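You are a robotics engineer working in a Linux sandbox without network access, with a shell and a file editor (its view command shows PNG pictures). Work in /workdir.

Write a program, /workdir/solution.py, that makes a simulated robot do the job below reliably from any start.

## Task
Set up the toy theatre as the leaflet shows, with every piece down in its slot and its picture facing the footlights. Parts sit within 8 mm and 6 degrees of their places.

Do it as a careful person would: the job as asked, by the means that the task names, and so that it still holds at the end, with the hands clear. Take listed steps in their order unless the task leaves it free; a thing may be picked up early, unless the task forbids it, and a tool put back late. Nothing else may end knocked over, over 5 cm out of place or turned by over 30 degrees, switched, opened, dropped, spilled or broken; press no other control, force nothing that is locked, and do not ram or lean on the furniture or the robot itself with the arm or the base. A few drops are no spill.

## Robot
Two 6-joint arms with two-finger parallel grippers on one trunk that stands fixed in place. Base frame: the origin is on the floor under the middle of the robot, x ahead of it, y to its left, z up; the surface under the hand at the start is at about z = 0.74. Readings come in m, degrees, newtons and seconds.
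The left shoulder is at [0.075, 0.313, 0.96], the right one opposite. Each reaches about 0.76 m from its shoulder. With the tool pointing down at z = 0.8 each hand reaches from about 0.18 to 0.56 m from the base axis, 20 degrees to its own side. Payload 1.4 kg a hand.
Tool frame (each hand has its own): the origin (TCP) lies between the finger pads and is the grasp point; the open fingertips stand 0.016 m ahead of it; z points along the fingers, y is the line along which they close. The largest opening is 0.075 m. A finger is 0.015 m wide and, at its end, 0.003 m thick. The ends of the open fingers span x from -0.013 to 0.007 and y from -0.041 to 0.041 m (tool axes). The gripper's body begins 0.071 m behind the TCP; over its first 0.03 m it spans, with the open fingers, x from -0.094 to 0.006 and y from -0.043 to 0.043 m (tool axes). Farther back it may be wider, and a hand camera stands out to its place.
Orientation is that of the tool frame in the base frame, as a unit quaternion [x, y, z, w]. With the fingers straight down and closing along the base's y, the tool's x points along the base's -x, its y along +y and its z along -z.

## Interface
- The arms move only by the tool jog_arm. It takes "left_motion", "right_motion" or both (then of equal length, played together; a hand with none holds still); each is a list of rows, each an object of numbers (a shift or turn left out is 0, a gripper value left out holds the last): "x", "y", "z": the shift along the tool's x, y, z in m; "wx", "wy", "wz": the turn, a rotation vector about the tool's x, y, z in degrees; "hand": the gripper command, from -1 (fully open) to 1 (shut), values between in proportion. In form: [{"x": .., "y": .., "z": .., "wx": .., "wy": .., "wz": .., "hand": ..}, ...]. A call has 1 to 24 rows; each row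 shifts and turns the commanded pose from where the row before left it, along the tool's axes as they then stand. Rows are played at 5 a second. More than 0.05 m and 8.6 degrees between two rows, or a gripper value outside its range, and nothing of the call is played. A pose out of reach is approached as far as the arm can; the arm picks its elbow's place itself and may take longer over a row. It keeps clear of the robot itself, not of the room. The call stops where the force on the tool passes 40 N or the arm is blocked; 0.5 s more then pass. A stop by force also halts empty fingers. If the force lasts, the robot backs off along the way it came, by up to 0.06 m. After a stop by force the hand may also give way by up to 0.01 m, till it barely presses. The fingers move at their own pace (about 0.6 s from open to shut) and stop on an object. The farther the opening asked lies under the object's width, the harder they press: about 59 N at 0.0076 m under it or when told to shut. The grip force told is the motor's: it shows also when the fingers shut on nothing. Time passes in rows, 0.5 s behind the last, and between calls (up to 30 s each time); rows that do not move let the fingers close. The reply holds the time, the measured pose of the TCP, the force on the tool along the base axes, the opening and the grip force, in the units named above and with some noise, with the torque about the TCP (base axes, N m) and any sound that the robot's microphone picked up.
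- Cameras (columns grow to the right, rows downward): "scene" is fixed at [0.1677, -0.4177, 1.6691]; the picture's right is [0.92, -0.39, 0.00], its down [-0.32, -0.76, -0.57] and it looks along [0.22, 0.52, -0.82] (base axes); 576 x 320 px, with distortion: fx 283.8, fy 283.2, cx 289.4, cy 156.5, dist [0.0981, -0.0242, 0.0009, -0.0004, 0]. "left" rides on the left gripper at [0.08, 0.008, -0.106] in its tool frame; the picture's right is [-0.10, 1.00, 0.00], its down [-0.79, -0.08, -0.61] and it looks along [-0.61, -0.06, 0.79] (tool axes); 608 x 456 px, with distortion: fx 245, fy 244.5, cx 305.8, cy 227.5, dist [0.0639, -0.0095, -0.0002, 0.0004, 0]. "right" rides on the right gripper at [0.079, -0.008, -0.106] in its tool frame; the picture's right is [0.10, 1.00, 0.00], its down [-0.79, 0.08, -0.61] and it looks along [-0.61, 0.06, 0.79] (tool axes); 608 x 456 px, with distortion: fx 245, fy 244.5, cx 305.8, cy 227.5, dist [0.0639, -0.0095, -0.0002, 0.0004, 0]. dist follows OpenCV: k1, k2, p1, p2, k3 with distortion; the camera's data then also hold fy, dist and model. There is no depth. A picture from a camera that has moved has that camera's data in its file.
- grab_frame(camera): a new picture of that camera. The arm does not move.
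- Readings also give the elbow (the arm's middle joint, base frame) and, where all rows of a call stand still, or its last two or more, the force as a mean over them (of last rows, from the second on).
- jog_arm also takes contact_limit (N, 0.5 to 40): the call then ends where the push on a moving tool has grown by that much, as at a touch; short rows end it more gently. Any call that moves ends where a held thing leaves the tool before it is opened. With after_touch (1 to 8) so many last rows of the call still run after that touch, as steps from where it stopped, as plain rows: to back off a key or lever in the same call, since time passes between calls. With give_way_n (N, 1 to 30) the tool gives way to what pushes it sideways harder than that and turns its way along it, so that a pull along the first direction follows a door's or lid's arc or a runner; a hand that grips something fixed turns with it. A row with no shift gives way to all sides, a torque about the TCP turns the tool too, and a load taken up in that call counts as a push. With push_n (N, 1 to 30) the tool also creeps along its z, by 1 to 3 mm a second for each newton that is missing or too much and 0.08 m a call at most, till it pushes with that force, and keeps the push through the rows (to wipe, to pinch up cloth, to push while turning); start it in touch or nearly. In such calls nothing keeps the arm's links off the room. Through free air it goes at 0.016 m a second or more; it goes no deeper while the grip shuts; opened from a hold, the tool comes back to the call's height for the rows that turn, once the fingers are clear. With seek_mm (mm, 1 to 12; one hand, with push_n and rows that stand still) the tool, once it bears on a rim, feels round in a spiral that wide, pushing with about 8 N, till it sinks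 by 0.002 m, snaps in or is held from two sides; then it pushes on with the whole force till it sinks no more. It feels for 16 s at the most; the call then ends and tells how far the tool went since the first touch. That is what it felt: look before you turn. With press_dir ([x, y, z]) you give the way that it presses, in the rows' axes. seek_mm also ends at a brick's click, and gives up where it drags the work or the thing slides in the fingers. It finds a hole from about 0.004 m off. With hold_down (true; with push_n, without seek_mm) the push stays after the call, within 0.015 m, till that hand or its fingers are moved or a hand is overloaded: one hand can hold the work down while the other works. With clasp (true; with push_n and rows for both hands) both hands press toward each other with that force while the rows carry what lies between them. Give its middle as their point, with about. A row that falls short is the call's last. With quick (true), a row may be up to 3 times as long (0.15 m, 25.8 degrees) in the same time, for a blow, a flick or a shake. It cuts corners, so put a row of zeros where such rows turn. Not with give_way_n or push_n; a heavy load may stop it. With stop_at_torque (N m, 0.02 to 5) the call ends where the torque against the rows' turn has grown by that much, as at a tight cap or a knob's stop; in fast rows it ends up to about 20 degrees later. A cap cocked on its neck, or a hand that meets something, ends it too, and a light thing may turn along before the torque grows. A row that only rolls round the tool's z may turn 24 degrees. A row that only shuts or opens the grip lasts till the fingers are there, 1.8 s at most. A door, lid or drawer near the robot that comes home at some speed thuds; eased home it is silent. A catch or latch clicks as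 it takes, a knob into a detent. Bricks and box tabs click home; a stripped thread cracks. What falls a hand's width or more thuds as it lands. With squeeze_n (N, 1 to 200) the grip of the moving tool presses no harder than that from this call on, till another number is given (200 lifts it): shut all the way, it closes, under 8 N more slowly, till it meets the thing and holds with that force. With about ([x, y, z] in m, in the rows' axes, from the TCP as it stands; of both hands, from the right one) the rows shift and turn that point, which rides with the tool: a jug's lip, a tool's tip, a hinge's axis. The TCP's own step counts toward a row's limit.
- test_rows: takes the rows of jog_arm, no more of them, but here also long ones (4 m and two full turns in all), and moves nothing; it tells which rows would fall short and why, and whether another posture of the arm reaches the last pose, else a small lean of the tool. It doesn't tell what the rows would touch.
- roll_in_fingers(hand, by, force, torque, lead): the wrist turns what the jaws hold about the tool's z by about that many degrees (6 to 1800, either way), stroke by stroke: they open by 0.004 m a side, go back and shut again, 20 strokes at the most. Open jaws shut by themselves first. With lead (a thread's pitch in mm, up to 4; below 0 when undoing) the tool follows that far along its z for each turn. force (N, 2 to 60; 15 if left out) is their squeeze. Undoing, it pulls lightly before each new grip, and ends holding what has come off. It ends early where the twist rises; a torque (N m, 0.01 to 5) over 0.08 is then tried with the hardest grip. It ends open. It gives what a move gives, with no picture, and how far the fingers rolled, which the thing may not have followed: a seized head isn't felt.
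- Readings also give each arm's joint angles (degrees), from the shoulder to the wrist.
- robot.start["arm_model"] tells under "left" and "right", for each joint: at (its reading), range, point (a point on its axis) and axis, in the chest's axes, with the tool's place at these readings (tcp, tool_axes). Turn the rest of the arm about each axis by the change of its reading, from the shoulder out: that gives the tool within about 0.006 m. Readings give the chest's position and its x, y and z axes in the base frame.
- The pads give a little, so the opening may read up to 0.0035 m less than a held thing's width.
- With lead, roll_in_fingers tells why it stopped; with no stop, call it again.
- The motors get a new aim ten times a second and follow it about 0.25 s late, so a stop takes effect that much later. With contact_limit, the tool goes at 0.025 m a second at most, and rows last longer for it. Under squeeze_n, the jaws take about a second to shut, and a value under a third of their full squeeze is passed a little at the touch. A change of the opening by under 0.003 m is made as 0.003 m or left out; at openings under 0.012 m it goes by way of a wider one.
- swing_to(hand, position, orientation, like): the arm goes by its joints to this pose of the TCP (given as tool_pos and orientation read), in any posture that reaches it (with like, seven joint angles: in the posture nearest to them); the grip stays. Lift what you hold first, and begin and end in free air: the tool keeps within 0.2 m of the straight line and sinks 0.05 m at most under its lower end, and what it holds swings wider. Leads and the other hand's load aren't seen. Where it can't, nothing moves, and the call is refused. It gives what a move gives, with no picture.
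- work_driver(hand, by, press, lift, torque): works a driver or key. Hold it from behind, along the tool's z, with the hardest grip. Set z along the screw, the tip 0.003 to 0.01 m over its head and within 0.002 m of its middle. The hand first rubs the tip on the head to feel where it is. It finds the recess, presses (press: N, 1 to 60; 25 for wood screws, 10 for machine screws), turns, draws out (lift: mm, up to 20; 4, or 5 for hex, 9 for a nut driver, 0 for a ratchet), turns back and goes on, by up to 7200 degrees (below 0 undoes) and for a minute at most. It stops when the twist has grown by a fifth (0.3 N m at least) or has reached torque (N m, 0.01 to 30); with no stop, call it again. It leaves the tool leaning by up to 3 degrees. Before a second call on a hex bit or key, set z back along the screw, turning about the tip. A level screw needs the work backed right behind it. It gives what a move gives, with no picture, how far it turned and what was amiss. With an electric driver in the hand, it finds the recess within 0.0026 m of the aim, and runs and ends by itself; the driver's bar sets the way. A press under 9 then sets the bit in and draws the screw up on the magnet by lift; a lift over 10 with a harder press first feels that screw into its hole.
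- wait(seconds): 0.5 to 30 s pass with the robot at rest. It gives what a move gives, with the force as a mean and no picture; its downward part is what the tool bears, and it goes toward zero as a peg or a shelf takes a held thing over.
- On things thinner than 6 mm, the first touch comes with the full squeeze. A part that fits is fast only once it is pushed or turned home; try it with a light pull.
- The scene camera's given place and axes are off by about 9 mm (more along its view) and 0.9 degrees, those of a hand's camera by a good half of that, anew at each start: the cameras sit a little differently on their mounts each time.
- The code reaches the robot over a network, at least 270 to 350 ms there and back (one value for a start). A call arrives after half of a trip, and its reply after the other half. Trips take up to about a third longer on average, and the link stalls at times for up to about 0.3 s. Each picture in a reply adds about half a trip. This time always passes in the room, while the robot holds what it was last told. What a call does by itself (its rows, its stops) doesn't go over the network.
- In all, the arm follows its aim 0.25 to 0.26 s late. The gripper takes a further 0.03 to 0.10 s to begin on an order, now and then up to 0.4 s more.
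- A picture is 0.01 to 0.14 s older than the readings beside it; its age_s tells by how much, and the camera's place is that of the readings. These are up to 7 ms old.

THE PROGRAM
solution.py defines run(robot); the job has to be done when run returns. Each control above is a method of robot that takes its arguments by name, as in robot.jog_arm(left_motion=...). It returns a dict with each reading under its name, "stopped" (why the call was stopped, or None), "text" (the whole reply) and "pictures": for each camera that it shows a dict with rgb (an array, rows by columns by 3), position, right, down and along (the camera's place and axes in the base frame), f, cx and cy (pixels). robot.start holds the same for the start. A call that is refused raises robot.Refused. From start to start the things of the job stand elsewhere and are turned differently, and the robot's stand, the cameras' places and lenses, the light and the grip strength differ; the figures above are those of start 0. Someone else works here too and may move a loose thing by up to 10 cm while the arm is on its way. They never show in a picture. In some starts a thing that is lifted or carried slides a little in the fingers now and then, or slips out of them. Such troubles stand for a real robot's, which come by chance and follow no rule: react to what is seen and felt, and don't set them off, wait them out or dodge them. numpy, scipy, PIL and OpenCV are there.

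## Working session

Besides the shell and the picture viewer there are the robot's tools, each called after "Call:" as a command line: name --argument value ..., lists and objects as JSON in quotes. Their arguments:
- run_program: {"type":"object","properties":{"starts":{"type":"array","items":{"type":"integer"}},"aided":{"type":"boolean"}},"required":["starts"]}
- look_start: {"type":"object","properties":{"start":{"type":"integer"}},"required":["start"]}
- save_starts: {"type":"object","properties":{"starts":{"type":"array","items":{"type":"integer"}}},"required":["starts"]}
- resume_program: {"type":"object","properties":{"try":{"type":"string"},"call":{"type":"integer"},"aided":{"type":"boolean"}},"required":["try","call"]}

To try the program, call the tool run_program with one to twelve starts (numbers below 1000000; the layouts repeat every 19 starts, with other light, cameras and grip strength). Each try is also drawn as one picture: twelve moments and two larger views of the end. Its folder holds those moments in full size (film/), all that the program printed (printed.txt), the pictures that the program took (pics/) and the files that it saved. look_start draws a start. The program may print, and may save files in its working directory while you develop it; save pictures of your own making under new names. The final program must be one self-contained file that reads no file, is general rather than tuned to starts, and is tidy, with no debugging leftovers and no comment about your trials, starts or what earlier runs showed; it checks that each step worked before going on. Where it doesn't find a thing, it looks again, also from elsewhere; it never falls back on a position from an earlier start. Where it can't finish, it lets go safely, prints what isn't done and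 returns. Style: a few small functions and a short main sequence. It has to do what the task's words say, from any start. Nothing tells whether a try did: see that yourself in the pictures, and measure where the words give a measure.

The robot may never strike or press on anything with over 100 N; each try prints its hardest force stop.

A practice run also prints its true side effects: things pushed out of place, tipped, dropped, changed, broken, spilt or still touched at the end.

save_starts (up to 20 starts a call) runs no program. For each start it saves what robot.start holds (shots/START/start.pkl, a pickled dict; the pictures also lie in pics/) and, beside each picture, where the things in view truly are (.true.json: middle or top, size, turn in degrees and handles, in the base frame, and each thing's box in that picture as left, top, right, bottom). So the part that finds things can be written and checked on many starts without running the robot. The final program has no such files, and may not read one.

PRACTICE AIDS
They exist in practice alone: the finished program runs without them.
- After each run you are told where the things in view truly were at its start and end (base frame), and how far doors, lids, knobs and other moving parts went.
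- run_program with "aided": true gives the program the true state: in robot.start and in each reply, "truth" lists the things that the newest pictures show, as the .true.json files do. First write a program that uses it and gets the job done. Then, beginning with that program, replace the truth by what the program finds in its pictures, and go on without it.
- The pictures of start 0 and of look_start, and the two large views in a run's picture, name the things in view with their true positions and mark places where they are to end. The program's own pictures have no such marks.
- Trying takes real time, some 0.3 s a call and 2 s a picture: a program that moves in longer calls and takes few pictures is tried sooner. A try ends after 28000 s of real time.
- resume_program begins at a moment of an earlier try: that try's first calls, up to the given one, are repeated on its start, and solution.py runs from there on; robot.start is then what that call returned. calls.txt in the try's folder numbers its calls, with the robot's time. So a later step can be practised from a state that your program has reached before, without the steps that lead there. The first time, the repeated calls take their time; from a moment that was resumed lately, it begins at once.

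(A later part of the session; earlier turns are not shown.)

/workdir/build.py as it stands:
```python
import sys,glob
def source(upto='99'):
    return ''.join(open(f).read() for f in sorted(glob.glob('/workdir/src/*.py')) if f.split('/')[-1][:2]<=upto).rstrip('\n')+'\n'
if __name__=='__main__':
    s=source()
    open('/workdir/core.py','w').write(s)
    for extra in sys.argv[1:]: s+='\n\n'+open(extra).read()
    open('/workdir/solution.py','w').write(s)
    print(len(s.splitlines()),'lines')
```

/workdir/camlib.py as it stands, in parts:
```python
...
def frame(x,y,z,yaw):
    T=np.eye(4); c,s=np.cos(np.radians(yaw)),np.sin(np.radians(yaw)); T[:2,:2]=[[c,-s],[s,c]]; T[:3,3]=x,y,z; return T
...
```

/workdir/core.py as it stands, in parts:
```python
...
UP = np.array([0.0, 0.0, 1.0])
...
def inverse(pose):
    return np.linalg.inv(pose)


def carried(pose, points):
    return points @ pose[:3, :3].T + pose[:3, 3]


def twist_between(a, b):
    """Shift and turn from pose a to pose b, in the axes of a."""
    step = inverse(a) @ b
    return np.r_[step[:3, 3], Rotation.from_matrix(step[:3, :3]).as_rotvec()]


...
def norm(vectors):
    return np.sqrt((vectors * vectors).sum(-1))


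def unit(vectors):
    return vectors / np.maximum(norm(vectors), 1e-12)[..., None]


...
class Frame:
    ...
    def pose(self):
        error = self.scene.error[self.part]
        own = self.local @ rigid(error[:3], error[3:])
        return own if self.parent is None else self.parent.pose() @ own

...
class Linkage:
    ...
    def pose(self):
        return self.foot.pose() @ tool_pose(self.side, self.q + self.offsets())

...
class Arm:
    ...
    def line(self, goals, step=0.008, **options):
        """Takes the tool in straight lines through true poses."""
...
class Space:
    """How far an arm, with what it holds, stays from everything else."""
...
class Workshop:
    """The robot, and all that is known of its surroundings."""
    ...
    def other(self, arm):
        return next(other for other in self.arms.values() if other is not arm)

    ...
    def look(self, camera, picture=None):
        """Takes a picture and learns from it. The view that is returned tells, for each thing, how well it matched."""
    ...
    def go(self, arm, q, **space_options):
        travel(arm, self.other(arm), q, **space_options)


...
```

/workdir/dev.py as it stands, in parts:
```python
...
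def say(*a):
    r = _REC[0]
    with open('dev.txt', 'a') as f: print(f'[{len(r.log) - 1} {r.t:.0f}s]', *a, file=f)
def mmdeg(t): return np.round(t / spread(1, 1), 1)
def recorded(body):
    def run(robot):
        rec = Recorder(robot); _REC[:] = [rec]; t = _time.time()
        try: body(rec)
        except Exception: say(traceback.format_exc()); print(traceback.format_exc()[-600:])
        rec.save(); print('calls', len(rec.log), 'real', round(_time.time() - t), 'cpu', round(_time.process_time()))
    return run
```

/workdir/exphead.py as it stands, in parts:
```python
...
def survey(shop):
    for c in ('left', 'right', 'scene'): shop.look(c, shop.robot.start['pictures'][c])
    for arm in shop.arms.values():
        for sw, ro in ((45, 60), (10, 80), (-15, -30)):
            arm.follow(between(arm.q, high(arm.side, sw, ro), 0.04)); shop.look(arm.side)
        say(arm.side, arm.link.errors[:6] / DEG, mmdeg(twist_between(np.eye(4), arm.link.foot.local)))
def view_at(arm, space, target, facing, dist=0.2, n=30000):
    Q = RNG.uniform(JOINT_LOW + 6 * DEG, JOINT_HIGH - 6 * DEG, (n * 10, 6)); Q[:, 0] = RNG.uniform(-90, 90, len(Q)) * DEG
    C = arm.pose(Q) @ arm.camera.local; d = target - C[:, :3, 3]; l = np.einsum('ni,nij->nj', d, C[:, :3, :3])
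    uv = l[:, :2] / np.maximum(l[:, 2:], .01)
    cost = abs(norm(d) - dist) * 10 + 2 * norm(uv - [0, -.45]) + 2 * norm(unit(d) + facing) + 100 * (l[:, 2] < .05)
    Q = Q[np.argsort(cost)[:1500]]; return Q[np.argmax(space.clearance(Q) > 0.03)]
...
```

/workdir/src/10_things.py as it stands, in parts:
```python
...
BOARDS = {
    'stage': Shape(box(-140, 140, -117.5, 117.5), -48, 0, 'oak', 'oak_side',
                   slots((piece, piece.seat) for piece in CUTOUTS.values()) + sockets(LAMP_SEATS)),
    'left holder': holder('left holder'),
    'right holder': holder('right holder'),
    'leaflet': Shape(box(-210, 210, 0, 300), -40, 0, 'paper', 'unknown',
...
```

```bash
cd /workdir && grep -v "look " runs/010_start13/dev.txt | sed -n '11,200p' | sed 's/  */ /g; s/\[ /[/g' | cut -c1-200
```

```text
[26 55s] above [5.1 12.3 -2.2 0.1 -0.6 1.2]
[29 64s] observed [4.9 11.9 -2.2 0. -0.5 1.2]
[29 64s] TRIAL 0 0
[30 67s] low [0.9 3.4 -0.9 0.2 0.3 0.1] [0.26 -1.38 1.45 -1.13 0.58 -0.31]
[31 68s] creep [-0.4 -1.3 1.3 -0.3 0.1 -0.1] err [-0.01 0.15 0.15 -0.29 0.18 0.32] moved [-0.04 0.05 0.97 -0.92 0.49 0.26] defl [0.3 -0.03 0.64 -0.5 0.28 0.3 ]
[32 69s] creep [0.8 -0.4 1.7 -0.3 0.1 0.2] err [0.03 0.11 -0.81 0.64 -0.33 0.07] moved [0.09 0.25 -0.59 0.64 -0.2 -0.01] defl [0.24 -0.17 0.74 -0.63 -0.13 0.38]
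[33 70s] creep [0.9 0.9 -1.7 -0. -0.4 -0.1] err [-0.06 -0.13 -0.22 0. -0.14 0.08] moved [-0.36 -0.18 0. -0.22 -0.09 0.15] defl [0.13 -1.26 0.52 -0.41 -0.18 0.31]
[34 70s] observed [1.3 -0.8 -1.1 -0.2 -0.3 0. ]
[35 72s] down -1.5 [0.6 -2.1 -0.9 -0.1 -0.3 -0.2] [2.2, 4.6, 1.4]
[36 74s] down -6 [0.4 -6.5 -0.9 -0.2 -0.2 -0.1] [2.6, 4.7, 1.1]
[37 75s] down -12 [0.4 -11.7 -1.1 -0.1 -0.3 -0.2] [1.8, 2.3, 0.8]
[38 75s] observed [1. -12.2 -1.3 -0.2 -0.2 -0.2]
[39 78s] out [-1.1 14.2 0.4 -0.2 0.1 -0.4] [-2.4, -5.4, -3.2]
[39 78s] TRIAL 0 1
[40 79s] low [0.9 1.9 2.1 -0.3 0.1 -0.2] [0.49 -1.01 0.59 -0.64 -0.5 0.57]
[41 80s] creep [0.8 1.2 1.9 0.1 -0.3 -0. ] err [0.22 0.42 -0.59 0.15 -0.46 0.26] moved [0.3 -0.04 0.27 -0.33 -0.6 0.6 ] defl [0.41 0.47 -0.25 0.04 -0.37 0.23]
[42 82s] creep [-0.6 2.2 0.4 -0.1 -0. -0.2] err [-0.08 0.46 -0.85 0.48 0.13 -0.34] moved [-0.27 0.52 -1.1 0.58 0.39 -0.47] defl [0.1 0.41 0. -0.06 0.08 -0.15]
[43 82s] creep [-0. -0.7 0.6 -0. 0.1 -0. ] err [0.19 -0.04 0.25 -0.1 -0.27 0.13] moved [0.12 -0.08 0.83 -0.64 -0.2 0.02] defl [0.37 -1.11 0.6 -0.38 -0.26 0.45]
[44 82s] observed [0.8 -2.1 0.1 -0.2 0.1 0.1]
[45 85s] down -1.5 [-0.5 -4.6 0.4 -0.1 0.2 -0.1] [1.6, 4.8, 1.2]
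[46 86s] down -6 [-0.2 -8.7 0.2 -0. 0.2 0. ] [4.6, 6.4, 0.9]
[47 87s] down -12 [-0.6 -14.8 0.5 0. 0.2 -0.1] [2.9, 3.7, 1.1]
[48 87s] observed [0.7 -14.7 -0.6 0. 0.1 0. ]
[49 91s] out [-0.7 13.1 0.8 0.2 -0.1 -0.3] [-2.3, -5.8, -2.0]
[49 91s] TRIAL 0 -1
[50 92s] low [0.6 -0.4 -0.8 0.1 0.1 -0.1] [-0.14 0.68 -0.44 0.26 0.39 -0.3 ]
[51 93s] creep [0.8 -0.5 0.4 -0.1 -0.2 -0. ] err [-0.02 0.49 -1.25 0.87 0.05 0.05] moved [0.01 0.03 -0.01 0.08 0.1 0.31] defl [-0.15 0.77 -1.1 0.7 0.34 0.1 ]
[52 94s] creep [-0.2 2.6 -1.9 -0. -0.1 0.1] err [-0.03 0.47 -1.24 0.78 -0.05 -0.26] moved [-0.11 0.9 -2.17 1.37 -0.1 -0.21] defl [-0.07 0.34 -0.17 0.11 -0.14 -0.31]
[53 95s] creep [-2.6 0. 0.7 -0.2 0.4 -0.2] err [0.07 -0.41 0.94 -0.59 0.03 -0.06] moved [0.29 -0.18 0.88 -0.8 0.28 -0.21] defl [0.08 -1.28 0.75 -0.35 0.12 -0.15]
[54 95s] observed [-1.6 -0.8 -0.3 -0.2 0.4 -0.1]
[55 98s] down -1.5 [-1.2 -2.3 -0.6 -0.1 0.4 -0.2] [2.7, 3.6, 2.5]
[56 99s] down -6 [-0.4 -7.9 -1.3 -0.1 0.5 -0.1] [2.9, 7.4, 2.0]
[57 100s] down -12 [-0.4 -12.3 -1. -0.1 0.5 0.1] [2.3, 3.3, 1.8]
[58 100s] observed [-0. -13.1 -1.1 -0.2 0.5 0.1]
[59 103s] out [-0.1 12.3 -2.2 0.3 -0.1 -0.2] [0.2, 1.3, 0.3]
[59 103s] TRIAL 0 1.8
[60 105s] low [-0.4 1.1 2.7 -0.1 -0.1 -0.1] [0.37 -1.1 0.09 -0.07 0.29 0.36]
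[61 106s] creep [-0.1 3.6 1.6 -0. 0.3 0. ] err [-0. 0.08 -0.23 0.17 -0.16 -0.08] moved [-0.02 0.27 -1. 0.83 -0.09 -0.42] defl [0.39 0.13 0.75 -0.6 -0.27 0.07]
[62 107s] creep [-0.6 1.4 0.5 0.2 0.3 0.1] err [0.02 -0.18 0.78 -0.66 -0.07 0.34] moved [0.09 0.06 0.42 -0.58 -0.3 0.09] defl [0.3 -1.25 0.87 -0.5 -0.05 0.58]
[63 108s] creep [0.7 0.6 0.8 0. -0.3 -0. ] err [-0.08 -0.24 0.36 -0.08 0.22 0.25] moved [-0.24 -0.34 0.75 -0.41 0.19 0.35] defl [0.08 -1.15 0.49 -0.18 0.35 0.47]
[64 108s] observed [0.3 -0.3 0.9 -0.1 -0.2 -0. ]
[65 111s] down -1.5 [0. -0.8 0.9 0. -0.2 -0.2] [3.0, 5.0, 1.2]
[66 112s] down -6 [-0.2 -1.1 1.5 0.2 -0.1 -0.4] [2.1, 4.2, 2.8]
[67 113s] down -12 [-0. -1.1 2.2 0.3 -0.1 -0.7] [2.9, 3.0, 5.2]
[68 113s] observed [0.8 -0.8 1.3 0.3 -0.1 -0.6]
[69 116s] out [0.4 11.4 2.2 0. -0. -0. ] [-1.4, -3.1, -1.0]
[69 116s] TRIAL 0 -1.8
[70 117s] low [0.8 0.1 -0.8 -0.2 0.2 -0. ] [-0.07 0.73 -0.49 0.22 0.05 -0.07]
[71 118s] creep [0.3 -1.4 -0.5 -0.2 0.1 0.2] err [0.06 0.19 -0.64 0.31 -0.24 0.26] moved [0.16 0.27 -0.12 -0.05 -0.19 0.26] defl [0.22 0.64 -0.79 0.59 -0.28 0.37]
[72 119s] creep [1.8 3. -3.3 0.1 -0.2 0.2] err [-0.1 -0.08 -0.53 0.37 -0.05 0. ] moved [-0.3 0.05 -1.06 0.91 -0.2 -0. ] defl [0.14 -1.11 -0.26 0.05 -0.13 0.38]
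[73 120s] creep [-1.1 0.7 -1.3 0.1 -0.1 -0.3] err [0.2 -0.13 0.54 -0.54 0.15 0. ] moved [0.27 -0.49 1.31 -1.23 0.18 0.17] defl [0.24 -0.76 -0.5 0.43 0.24 0.21]
[74 120s] observed [0.2 -0.2 -1.8 0. -0.1 -0.1]
[75 123s] down -1.5 [0.3 -2.1 -1.7 -0. -0. -0. ] [2.2, 3.6, 1.1]
[76 124s] down -6 [-0.1 -5.3 -1. -0. -0.1 -0. ] [1.8, 4.0, 1.1]
[77 125s] down -12 [-0.6 -12.7 -1. 0. -0. 0. ] [3.3, 5.0, 0.9]
[78 125s] observed [-0.4 -13.2 -1.3 -0. -0. 0. ]
[79 129s] out [-0.3 13.3 -3.3 0.1 -0.1 0.1] [-4.0, -4.7, -2.2]
[79 129s] TRIAL 1.5 0
[80 130s] low [0.7 4.2 1.5 0.2 -0.1 -0.2] [0.17 -0.62 -0.34 0.1 0.27 0.17]
[81 131s] creep [2.4 2.8 1.1 -0.1 0.3 -0.1] err [-0.22 0.52 -0.24 0.04 0.06 -0.28] moved [-0.29 0.07 0.2 0.03 0.3 -0.59] defl [-0.03 0.95 -0.88 0.33 0.05 0.07]
[82 132s] creep [2.6 1.1 2. -0.2 0. 0.1] err [0.06 0.45 -0.44 0.01 -0.24 0.3 ] moved [0.16 0.21 0.06 -0.06 -0.19 0.37] defl [0.16 1.19 -1.38 0.39 -0.27 0.22]
[83 134s] creep [1.8 1. -1.3 0.1 0. 0. ] err [-0.1 0.25 -0.5 0.07 -0.05 -0.07] moved [-0.22 0.29 -0.44 -0.05 -0.1 -0.22] defl [0.02 1.15 -1.43 0.51 -0.23 -0.08]
[84 134s] observed [1.1 0.5 -1.5 0.1 0.1 -0.1]
[85 136s] down -1.5 [-0.3 -0.7 -1.9 0.1 0.2 -0.1] [-1.5, -1.2, -0.6]
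[86 137s] down -6 [-1.8 -3.2 -3.2 0.2 0.1 -0.3] [1.6, 3.3, 2.7]
[87 138s] down -12 [-1.1 -9.6 -2.7 0.1 0.2 -0.1] [0.0, 0.2, 1.7]
[88 138s] observed [-0.7 -10.1 -2.6 0. 0.2 -0.1]
[89 141s] out [0.6 12.4 -0. 0.1 0. -0.1] [-2.6, -3.5, -2.0]
[89 141s] TRIAL -1.5 0
[90 143s] low [-1.5 1. 1.7 -0.1 0. 0. ] [0.2 0.86 -0.62 0.31 0. 0.28]
[91 144s] creep [-0.3 0.1 0.2 -0.1 -0.1 0.1] err [-0.1 0.15 -0.35 0.14 -0.1 -0.08] moved [-0.16 0.1 0.06 -0.06 -0.11 -0.06] defl [-0.06 0.9 -1.03 0.64 -0.22 -0.27]
[92 145s] creep [-1.4 1.4 1. -0.1 0. 0.2] err [0.05 0.05 -0.41 0.2 0.01 -0.02] moved [0.15 0.39 -0.94 0.64 -0.01 0.05] defl [0.14 0.56 -0.5 0.2 -0.21 -0.34]
[93 146s] creep [-0.7 0.1 -1.3 0.2 -0. 0.2] err [-0.1 -0.34 0.53 -0.45 0.02 -0.08] moved [-0.15 -0.27 0.78 -0.7 -0.19 -0.15] defl [-0.06 -0.86 -0.33 0.22 -0.02 -0.27]
[94 146s] observed [-0.4 -0.3 -1.9 0.1 -0. 0.2]
[95 148s] down -1.5 [-0.7 -1.2 -2.1 0.2 -0. 0.1] [3.0, 4.5, 0.9]
[96 150s] down -6 [-0.5 -4. -3. 0.2 -0. 0.1] [3.2, 4.3, 0.2]
[97 151s] down -12 [-0.6 -10.3 -2.2 0.1 -0.1 0.2] [2.1, 4.6, 1.3]
[98 151s] observed [-0.8 -11.1 -1.8 0.1 -0. 0.2]
[99 154s] out [-2.9 13.2 1.4 -0.1 0.2 -0.3] [-4.1, -7.8, -3.6]
[99 154s] TRIAL 2.7 0
[100 155s] low [2.2 3.9 -0.1 -0. -0. -0. ] [-0.14 -1.14 0.41 -0.36 -0.33 -0.32]
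[101 156s] creep [2.5 2.8 -1.9 0.4 -0.1 0.1] err [0.01 -0.18 0.86 -0.65 -0.04 -0.02] moved [0.05 -0.03 0.33 -0.4 -0.41 0.05] defl [-0.19 -1.29 0.94 -0.61 0.04 -0.37]
[102 158s] creep [1.2 1.4 -0.3 0.1 0.4 -0.3] err [-0.04 -0.15 0.53 -0.25 0.37 -0.07] moved [-0.01 -0.25 0.73 -0.58 0.5 -0.41] defl [-0.22 -1.19 0.74 -0.29 0.14 -0.03]
[103 159s] creep [3.9 0.7 -0.4 -0. 0.1 0.2] err [-0.03 0.11 -0.2 0.32 -0.13 0.34] moved [-0.1 0.14 -0.04 0.3 -0.2 0.2 ] defl [-0.15 0.5 -0.67 0.39 -0.18 0.4 ]
[104 159s] observed [3.7 0.8 -1.1 0.1 0.1 0.1]
[105 161s] down -1.5 [1.9 0.5 -2. 0.2 0.1 -0.1] [-0.2, 1.6, 1.0]
[106 162s] down -6 [0.8 -4. -2.9 0.3 0.1 -0.2] [0.3, 0.2, -0.1]
[107 164s] down -12 [1.1 -11.3 -2.4 0.1 0.1 -0.1] [0.6, 2.4, 1.2]
[108 164s] observed [0.9 -11.5 -2.4 0. 0.1 -0.1]
[109 166s] out [1.2 13.8 -0.3 0.4 -0. -0.3] [-2.1, -4.6, -2.5]
[109 166s] TRIAL -2.7 0
[110 168s] low [-4.6 3. 1.4 -0.1 0. -0.1] [0.11 0.44 0.34 -0.31 0.22 0.16]
[111 169s] creep [-1.2 -0.7 -1.6 0.1 -0. 0.4] err [-0.17 -0.3 0.87 -0.54 -0.12 -0.17] moved [-0.26 0.02 0.86 -0.58 -0.39 -0.26] defl [-0.04 -1.21 0.09 -0.26 -0. -0.19]
[112 170s] creep [-3.2 1.6 1.4 -0.1 0. 0. ] err [0.09 -0.32 0.01 0.04 0.26 0.09] moved [0.23 -0.25 -0.13 0.18 0.29 0.23] defl [0.05 -1.28 0.22 0.21 0.2 0.08]
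[113 171s] creep [-1.9 2.3 -1.7 0.2 -0.1 -0. ] err [-0.14 -0.07 0.14 -0.14 -0.03 -0.15] moved [-0.28 -0.26 0.3 -0.23 -0.18 -0.18] defl [0.01 -1.09 0.07 -0.04 -0.12 -0.24]
[114 171s] observed [-2. 1.6 -1.7 0.2 -0.1 -0. ]
[115 174s] down -1.5 [-3.1 -0.1 -1.9 0.3 -0.1 -0.2] [1.9, 4.4, 0.8]
[116 175s] down -6 [-3.6 -1.2 -1.7 0.4 -0.1 -0.5] [2.8, 4.2, 2.6]
[117 176s] down -12 [-3.3 -1.4 -1.8 0.5 -0.1 -0.6] [0.8, 2.1, 2.1]
[118 176s] observed [-2.6 -1.2 -2. 0.5 -0.1 -0.6]
[119 179s] out [-3.8 12.7 1.2 -0.1 -0.2 -0. ] [-3.0, -4.6, -1.8]
[119 179s] TRIAL 0 2.6
[120 180s] low [-1. 4.3 0.2 0.2 0. -0.3] [0.27 -1.13 0.55 -0.25 -0.34 -0.13]
[121 181s] creep [-0.9 2. 2.1 0.1 0.2 -0.2] err [0.19 -0.11 0.84 -0.43 -0.02 0.21] moved [0.19 -0.21 0.89 -0.57 0.02 -0. ] defl [0.22 -1.04 0.5 -0.11 -0.37 0.48]
[122 182s] creep [1.3 1.9 2.6 0. -0.3 0.2] err [-0.01 0.1 -0.05 0.14 -0.04 0.21] moved [-0.03 0.04 -0.03 0.29 -0.22 0.47] defl [0.24 0.5 -0.34 0.19 -0.19 0.22]
[123 183s] creep [-1.8 1.2 1.3 0.1 0.2 -0. ] err [0.02 0.06 -0.02 -0.15 0.17 -0.26] moved [0.06 0.5 -0.68 -0.02 0.11 -0.44] defl [0.18 0.07 0.33 -0.28 0.29 -0.04]
[124 183s] observed [-0.7 1.5 -0.1 0.2 0.1 0. ]
[125 186s] down -1.5 [-1.8 0. -0. 0.3 0.1 -0.1] [0.6, 1.2, 1.2]
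[126 187s] down -6 [-1.2 -7. -1.1 0.5 0.2 0.2] [2.3, 2.4, 1.7]
[127 188s] down -12 [-1.4 -12.8 -1.5 0.5 0.3 0.2] [1.9, 2.7, 1.9]
[128 188s] observed [-0.7 -13.5 -1.4 0.4 0.3 0.3]
[129 191s] out [-1.1 13.6 2.9 -0.2 0. -0. ] [-1.3, -4.1, -1.2]
[129 191s] TRIAL 0 -2.6
[130 193s] low [-1.6 3.7 -3.4 0.2 -0.1 -0.1] [-0.21 -0.24 0.8 -0.34 -0.15 -0.44]
[131 194s] creep [0.3 -0.3 -2.2 -0.2 0.3 0.1] err [-0.07 -0.3 0.99 -0.51 0.11 -0.17] moved [-0.08 -0.16 1.17 -0.61 0.22 -0.48] defl [-0.2 -1.06 0.62 -0.23 0.14 -0.13]
[132 195s] creep [1.5 0.8 -2.4 0. -0. 0.3] err [0. -0.14 -0.18 0.11 -0.11 0.3 ] moved [0.05 -0.16 0.05 0.11 -0.31 0.34] defl [-0.24 -1.03 -0.43 0.3 -0.05 0.2 ]
[133 196s] creep [-1.3 3.8 -3.7 0. -0.1 -0.2] err [-0.04 0.02 -0.23 -0. 0.2 -0.04] moved [-0.16 0.25 -1.14 0.5 0.31 -0.06] defl [-0.12 0.2 0.49 -0.2 0.13 -0.24]
[134 196s] observed [-2. 3.7 -3.9 -0. -0. -0.3]
[135 198s] down -1.5 [-1.3 1.7 -4. -0.1 -0.1 -0.2] [-0.2, 0.3, 1.7]
[136 200s] down -6 [-1.9 -2.2 -3.9 -0.1 -0.1 -0.2] [-0.2, 0.4, 2.7]
[137 201s] down -12 [-0.6 -12.1 -2.9 -0.3 -0.1 0.1] [2.6, 3.2, 2.2]
[138 201s] observed [-0.5 -12.7 -2.5 -0.4 -0.1 0.2]
[139 204s] out [0.1 12.6 -2.9 -0.1 -0. 0.2] [-5.7, -9.2, -3.7]
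[140 206s] defl [0.17 -0.92 -0.2 0.38 0.1 0.4 ] [-1. 26.5 -0.1 0.2 0.2 -0.2]
[142 208s] swung [-0.12 -0.2 0.33 -0.36 0.12 -0.29] [-1.9 34.1 2.9 0.3 -0.2 -0.7] t: [0.03, -0.01, -0.06]
right_finger_gap: 0.0041
right_finger_force: 59.0
right_joint angles: [60.3, 39.6, 0.0, 49.9, 76.9, 86.6, -29.3]
right_elbow: [0.153, -0.1361, 1.163]
chest position: [-0.0, 0.0, 0.96]
chest axes: [[1.0, 0.0, 0.0], [0.0, 1.0, 0.0], [0.0, 0.0, 1.0]]
head pan, tilt: [-3.2, 61.4]
[143 210s] defl [-0.01 0.67 -0.12 0.01 -0.08 -0.16] [1.3 13.1 0.2 -0.2 -0. 0.1]
[144 211s] defl [0.2 0.84 -0.99 0.67 -0.42 0.46] [1. 23.5 1.5 -0.2 0.2 0.1]
```

```bash
cd /workdir
python3 - <<'E'
import json,glob,cv2,numpy as np
tiles=[]
for s in range(19):
    L={}
    for c in ('scene','left','right'):
        for x in json.load(open(f'shots/{s}/pics/000_{c}.true.json'))['things']:
            if 'footlight' in x['name']:
                L[tuple(x['centre'])]=x
                b=x['box'] if 'box' in x else x[[k for k in x if 'box' in k][0]]
                if c!='scene' and b[2]-b[0]>=13:
                    im=cv2.imread(f'shots/{s}/pics/000_{c}.png'); cx,cy=(b[0]+b[2])//2,(b[1]+b[3])//2
                    t=cv2.getRectSubPix(im,(44,44),(float(cx),float(cy))); t=cv2.resize(t,None,fx=5,fy=5,interpolation=cv2.INTER_CUBIC); cv2.putText(t,f'{s}{c[0]}',(3,15),0,.6,(255,255,255),1); tiles.append(t)
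    print(s,[(k,v.get('size')) for k,v in L.items()])
print(x.keys(),len(tiles))
while len(tiles)%8: tiles.append(0*tiles[0])
cv2.imwrite('tmp/a.png',np.vstack([np.hstack(tiles[i:i+8]) for i in range(0,len(tiles),8)]))
E
```

```text
Traceback (most recent call last):
  File "<stdin>", line 9, in <module>
IndexError: list index out of range
```

View /workdir/tmp/a.png

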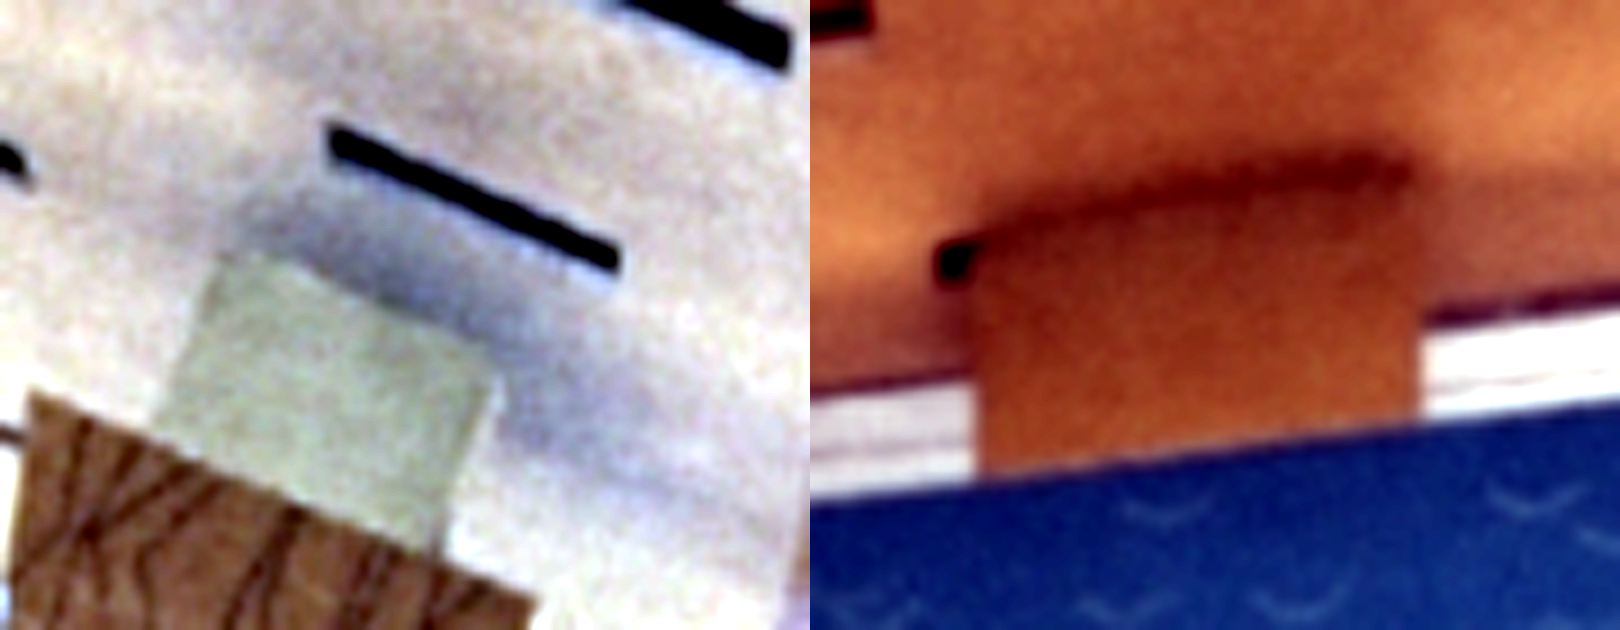

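```bash
cd /workdir && python3 - <<'E'
import json,glob,cv2,numpy as np
tiles=[]
print([x for x in json.load(open('shots/11/pics/000_scene.true.json'))['things'] if 'foot' in x['name']])
for s in range(19):
    L={}
    for c in ('scene','left','right'):
        for x in json.load(open(f'shots/{s}/pics/000_{c}.true.json'))['things']:
            if 'footlight' in x['name']:
                L[tuple(x['centre'])]=x
                b=[v for k,v in x.items() if isinstance(v,list) and len(v)==4][0]
                if c!='scene' and b[2]-b[0]>=13:
                    im=cv2.imread(f'shots/{s}/pics/000_{c}.png'); cx,cy=(b[0]+b[2])//2,(b[1]+b[3])//2
                    t=cv2.getRectSubPix(im,(44,44),(float(cx),float(cy))); t=cv2.resize(t,None,fx=5,fy=5,interpolation=cv2.INTER_CUBIC); cv2.putText(t,f'{s}{c[0]}',(3,15),0,.6,(255,255,255),1); tiles.append(t)
    print(s,[k for k,v in L.items()])
print(len(tiles))
while len(tiles)%8: tiles.append(0*tiles[0])
cv2.imwrite('tmp/a.png',np.vstack([np.hstack(tiles[i:i+8]) for i in range(0,len(tiles),8)]))
E
```

```text
[{'name': 'brass footlight', 'centre': [0.282, 0.519, 0.749], 'size': [0.018, 0.018, 0.04], 'yaw': 24.0, 'tilt': 91, 'foot_top_z': [0.736, 0.761], 'box': [228, 63, 234, 69]}, {'name': 'brass footlight', 'centre': [0.572, -0.375, 0.76], 'size': [0.018, 0.018, 0.04], 'yaw': 68.0, 'tilt': 0, 'foot_top_z': [0.74, 0.78], 'box': [385, 233, 390, 239]}]Traceback (most recent call last):
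  File "<stdin>", line 10, in <module>
IndexError: list index out of range
```

View /workdir/tmp/a.png

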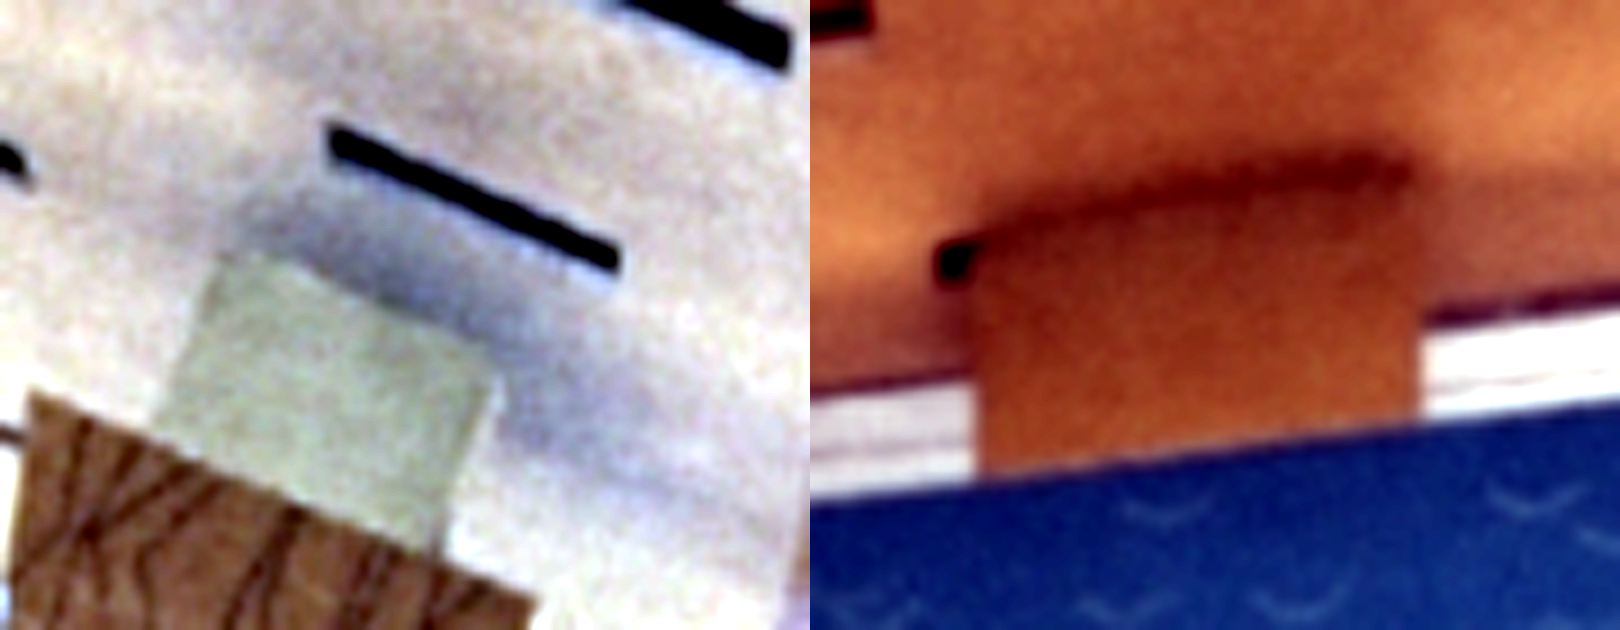

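```bash
cd /workdir && rm tmp/a.png; python3 - <<'E'
import json,glob,cv2,numpy as np
tiles=[]
for s in range(19):
    L={}
    for c in ('scene','left','right'):
        for x in json.load(open(f'shots/{s}/pics/000_{c}.true.json'))['things']:
            if 'footlight' in x['name']:
                L[tuple(x['centre'])]=x
                b=x.get('box')
                if b and c!='scene' and max(b[2]-b[0],b[3]-b[1])>=13:
                    im=cv2.imread(f'shots/{s}/pics/000_{c}.png'); cx,cy=(b[0]+b[2])//2,(b[1]+b[3])//2
                    t=cv2.getRectSubPix(im,(44,44),(float(cx),float(cy))); t=cv2.resize(t,None,fx=5,fy=5,interpolation=cv2.INTER_CUBIC); cv2.putText(t,f'{s}{c[0]}',(3,15),0,.6,(255,255,255),1); tiles.append(t)
    print(s,[k for k,v in L.items()])
print(len(tiles))
while len(tiles)%8: tiles.append(0*tiles[0])
cv2.imwrite('tmp/a.png',np.vstack([np.hstack(tiles[i:i+8]) for i in range(0,len(tiles),8)]))
E
```

```text
0 [(0.547, 0.3, 0.76), (0.499, -0.06, 0.76)]
1 [(0.302, 0.157, 0.76), (0.6, -0.244, 0.76)]
2 [(0.597, 0.07, 0.76), (0.262, -0.196, 0.76)]
3 [(0.315, 0.301, 0.76), (0.318, -0.291, 0.76)]
4 [(0.563, 0.364, 0.76), (0.267, -0.262, 0.76)]
5 [(0.248, -0.161, 0.76)]
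6 [(0.557, 0.238, 0.76), (0.26, -0.327, 0.76)]
7 [(0.34, 0.319, 0.76), (0.325, -0.189, 0.76)]
8 [(0.294, 0.159, 0.76), (0.601, -0.081, 0.76)]
9 [(0.58, 0.268, 0.76), (0.275, -0.056, 0.76)]
10 [(0.328, 0.467, 0.76), (0.602, -0.17, 0.76)]
11 [(0.282, 0.519, 0.749), (0.572, -0.375, 0.76)]
12 [(0.301, 0.169, 0.76), (0.312, -0.073, 0.76)]
13 [(0.203, 0.364, 0.76), (0.217, -0.355, 0.76)]
14 [(0.32, 0.291, 0.76), (0.65, -0.228, 0.76)]
15 [(0.235, 0.507, 0.749), (0.585, 0.043, 0.76)]
16 [(0.336, 0.526, 0.76), (0.52, -0.224, 0.76)]
17 [(0.292, 0.232, 0.76), (0.324, -0.07, 0.76)]
18 [(0.451, 0.3, 0.76), (0.257, -0.087, 0.76)]
39
```

View /workdir/tmp/a.png

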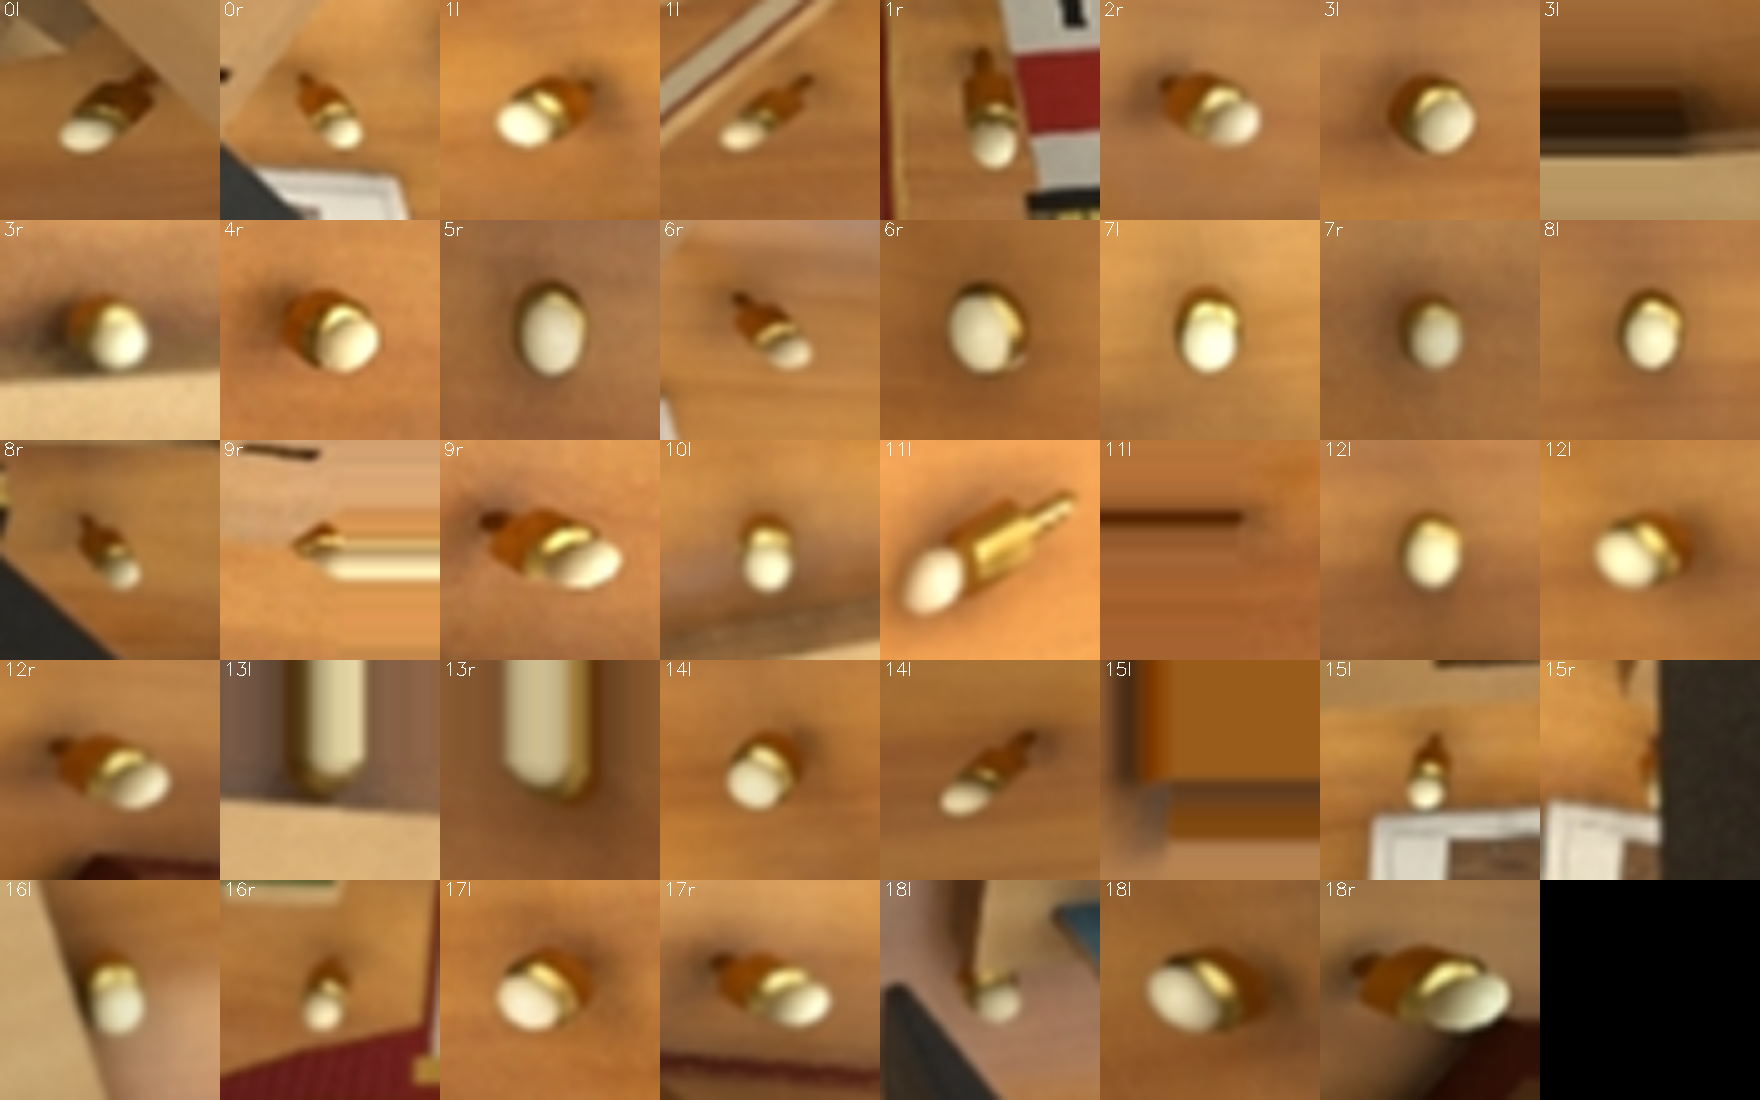

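```bash
cd /workdir && cat > exp3.py <<'E'
def body(robot):
    shop = Workshop(robot); survey(shop)
    out = []
    for side, p, dirs in (('left', [0.282, 0.519, 0.749], [(0, 0, 1), (0.5, -0.3, 1)]), ('right', [0.572, -0.375, 0.76], [(-0.5, -1, 0.6), (-0.3, -0.3, 1)])):
        arm = shop.arms[side]
        for d in dirs:
            shop.go(arm, view_at(arm, Space(arm, shop.other(arm)), np.array(p), unit(np.array(d, float)), 0.14))
            v = shop.look(side); out.append(dict(rgb=np.uint8(np.clip(v.rgb, 0, 255)), pose=v.frame.pose(), focal=v.focal, centre=v.centre))
    shop.look('scene')
    pickle.dump(out, open('views.pkl', 'wb'))
    say({n: mmdeg(twist_between(np.eye(4), t.pose())) for n, t in shop.things.items() if n in BOARDS})
run = recorded(body)
E
python3 build.py dev.py exphead.py exp3.py && python3 mock.py 11 2>&1 | tail -5
```

```text
1247 lines
calls 23 real 10 cpu 19
```

Call:
run_program --starts '[11]'

```text
start 11: the program ran to its end; ended at 51 s after 22 calls; force stops 0; side effects: none; picture: runs/011_start11/film.png
truly, at the start (base frame, m): theatre stage middle [0.464, -0.001, 0.764], turned 6.0 degrees; blue wave cutout middle [0.301, 0.298, 0.786], turned -80.0 degrees; ship cutout middle [0.332, -0.266, 0.81], turned -74.0 degrees; teal wave cutout middle [0.368, -0.39, 0.775], turned -74.0 degrees; lighthouse cutout middle [0.425, -0.374, 0.829], turned -74.0 degrees; castle cutout middle [0.35, 0.368, 0.826], turned -80.0 degrees; tree cutout middle [0.371, 0.25, 0.834], turned -80.0 degrees; cliff cutout middle [0.392, -0.258, 0.832], turned -74.0 degrees; sky backdrop middle [0.419, 0.319, 0.841], turned -80.0 degrees; theatre arch middle [0.466, -0.299, 0.858], turned -74.0 degrees; brass footlight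 middle [0.282, 0.519, 0.749], turned 24.0 degrees; brass footlight middle [0.572, -0.375, 0.76], turned 68.0 degrees; scenery holder middle [0.331, 0.304, 0.756], turned -80.0 degrees; scenery holder middle [0.38, -0.324, 0.756], turned -74.0 degrees
truly, at the end (base frame, m): theatre stage middle [0.464, -0.001, 0.764], turned 6.0 degrees; blue wave cutout middle [0.301, 0.298, 0.786], turned -80.0 degrees; ship cutout middle [0.332, -0.266, 0.81], turned -74.0 degrees; teal wave cutout middle [0.368, -0.39, 0.775], turned -74.0 degrees; castle cutout middle [0.35, 0.368, 0.826], turned -80.0 degrees; tree cutout middle [0.371, 0.25, 0.834], turned -80.0 degrees; cliff cutout middle [0.392, -0.258, 0.832], turned -74.0 degrees; sky backdrop middle [0.419, 0.319, 0.841], turned -80.0 degrees; theatre arch middle [0.466, -0.299, 0.858], turned -74.0 degrees; brass footlight middle [0.282, 0.519, 0.749], turned 24.0 degrees; brass footlight middle [0.572, -0.375, 0.76], turned 68.0 degrees; scenery holder middle [0.331, 0.304, 0.756], turned -80.0 degrees; scenery holder middle [0.38, -0.324, 0.756], turned -74.0 degrees
calls 23 real 37 cpu 10
```

```bash
cd /workdir && cat runs/011_start11/dev.txt | cut -c1-300; python3 - <<'E'
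from core import *
import pickle
V=pickle.load(open('runs/011_start11/views.pkl','rb')); tiles=[]
for v,p in zip(V,[[0.282, 0.519, 0.749]]*2+[[0.572, -0.375, 0.76]]*2):
    # virtual camera looking straight at the lamp, 0.15 mm per pixel
    e=v['pose'][:3,3]; z=unit(np.array(p)-e); x=unit(np.cross(z,UP+[.01,0,0])); y=np.cross(z,x)
    u,w=np.meshgrid(np.arange(-250,250)*.00015,np.arange(-250,250)*.00015)
    P=np.array(p)+u[...,None]*x+w[...,None]*y; c=carried(inverse(v['pose']),P); s=c[...,:2]/c[...,2:]*v['focal']+v['centre']
    t=cv2.remap(v['rgb'],np.float32(s[...,0]),np.float32(s[...,1]),cv2.INTER_CUBIC)[...,::-1].copy()
    for k in range(-30,31,10): cv2.line(t,(int(250+k/.15),0),(int(250+k/.15),10),(255,255,255)); cv2.line(t,(0,int(250+k/.15)),(10,int(250+k/.15)),(255,255,255))
    tiles.append(t); print(norm(np.array(p)-e),z)
cv2.imwrite('tmp/a.png',np.vstack([np.hstack(tiles[:2]),np.hstack(tiles[2:])]))
E
```

```text
[0 0s] look left 
[0 0s] look right left ho:0.78/144 stage:0.95/276
[0 0s] look scene right h:0.70/679 left ho:0.83/299 leaflet:0.82/101 stage:0.67/46
[2 8s] look left right h:0.97/961 left ho:0.90/675 stage:0.92/270 leaflet:0.85/33
[4 11s] look left left ho:0.83/832 stage:0.97/182 leaflet:0.63/147
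[6 15s] look left left ho:0.89/729
[6 15s] left [-0.24 -0.22  0.3   2.3   2.24  0.46] [12.  -0.7 -3.6  0.1 -0.1 -0. ]
[8 18s] look right right h:0.99/628 left ho:0.95/475 stage:0.92/272 leaflet:0.83/88
[10 22s] look right right h:0.92/1122 stage:0.73/146 leaflet:0.78/130
[12 25s] look right right h:0.95/1182 stage:0.98/263 left ho:0.64/40
[12 25s] right [-0.12  0.51  0.23  3.08  0.67  4.12] [20.9  0.1 -1.8 -0.  -0.4  0. ]
[15 36s] look left left ho:1.00/126
[17 40s] look left left ho:0.65/109
[19 46s] look right stage:0.74/218 left ho:0.11/61 right h:0.21/66
[21 50s] look right right h:0.45/86 leaflet:0.68/44
[22 50s] look scene right h:0.67/388 left ho:0.88/345 stage:0.71/182 leaflet:0.81/102
[22 50s] {'stage': array([464.8,   1.4, 787.9,   0. ,   0. ,   6. ]), 'left holder': array([329.6, 305.4, 771.9,  -0. ,   0. , -79.7]), 'right holder': array([ 381.8, -322. ,  772.2,   -0. ,    0. ,  -73.6]), 'leaflet': array([651.5,  29.6, 740.2,  48.5, -46.9, -78.9])}
0.1796653116106576 [ 0.04718301 -0.03529876 -0.99826237]
0.21900629898255355 [-0.46146289  0.08445996 -0.88312996]
0.1881073605009901 [ 0.15658701  0.77808187 -0.60833305]
0.2182669816346835 [ 0.40947316  0.47244871 -0.78046393]
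```

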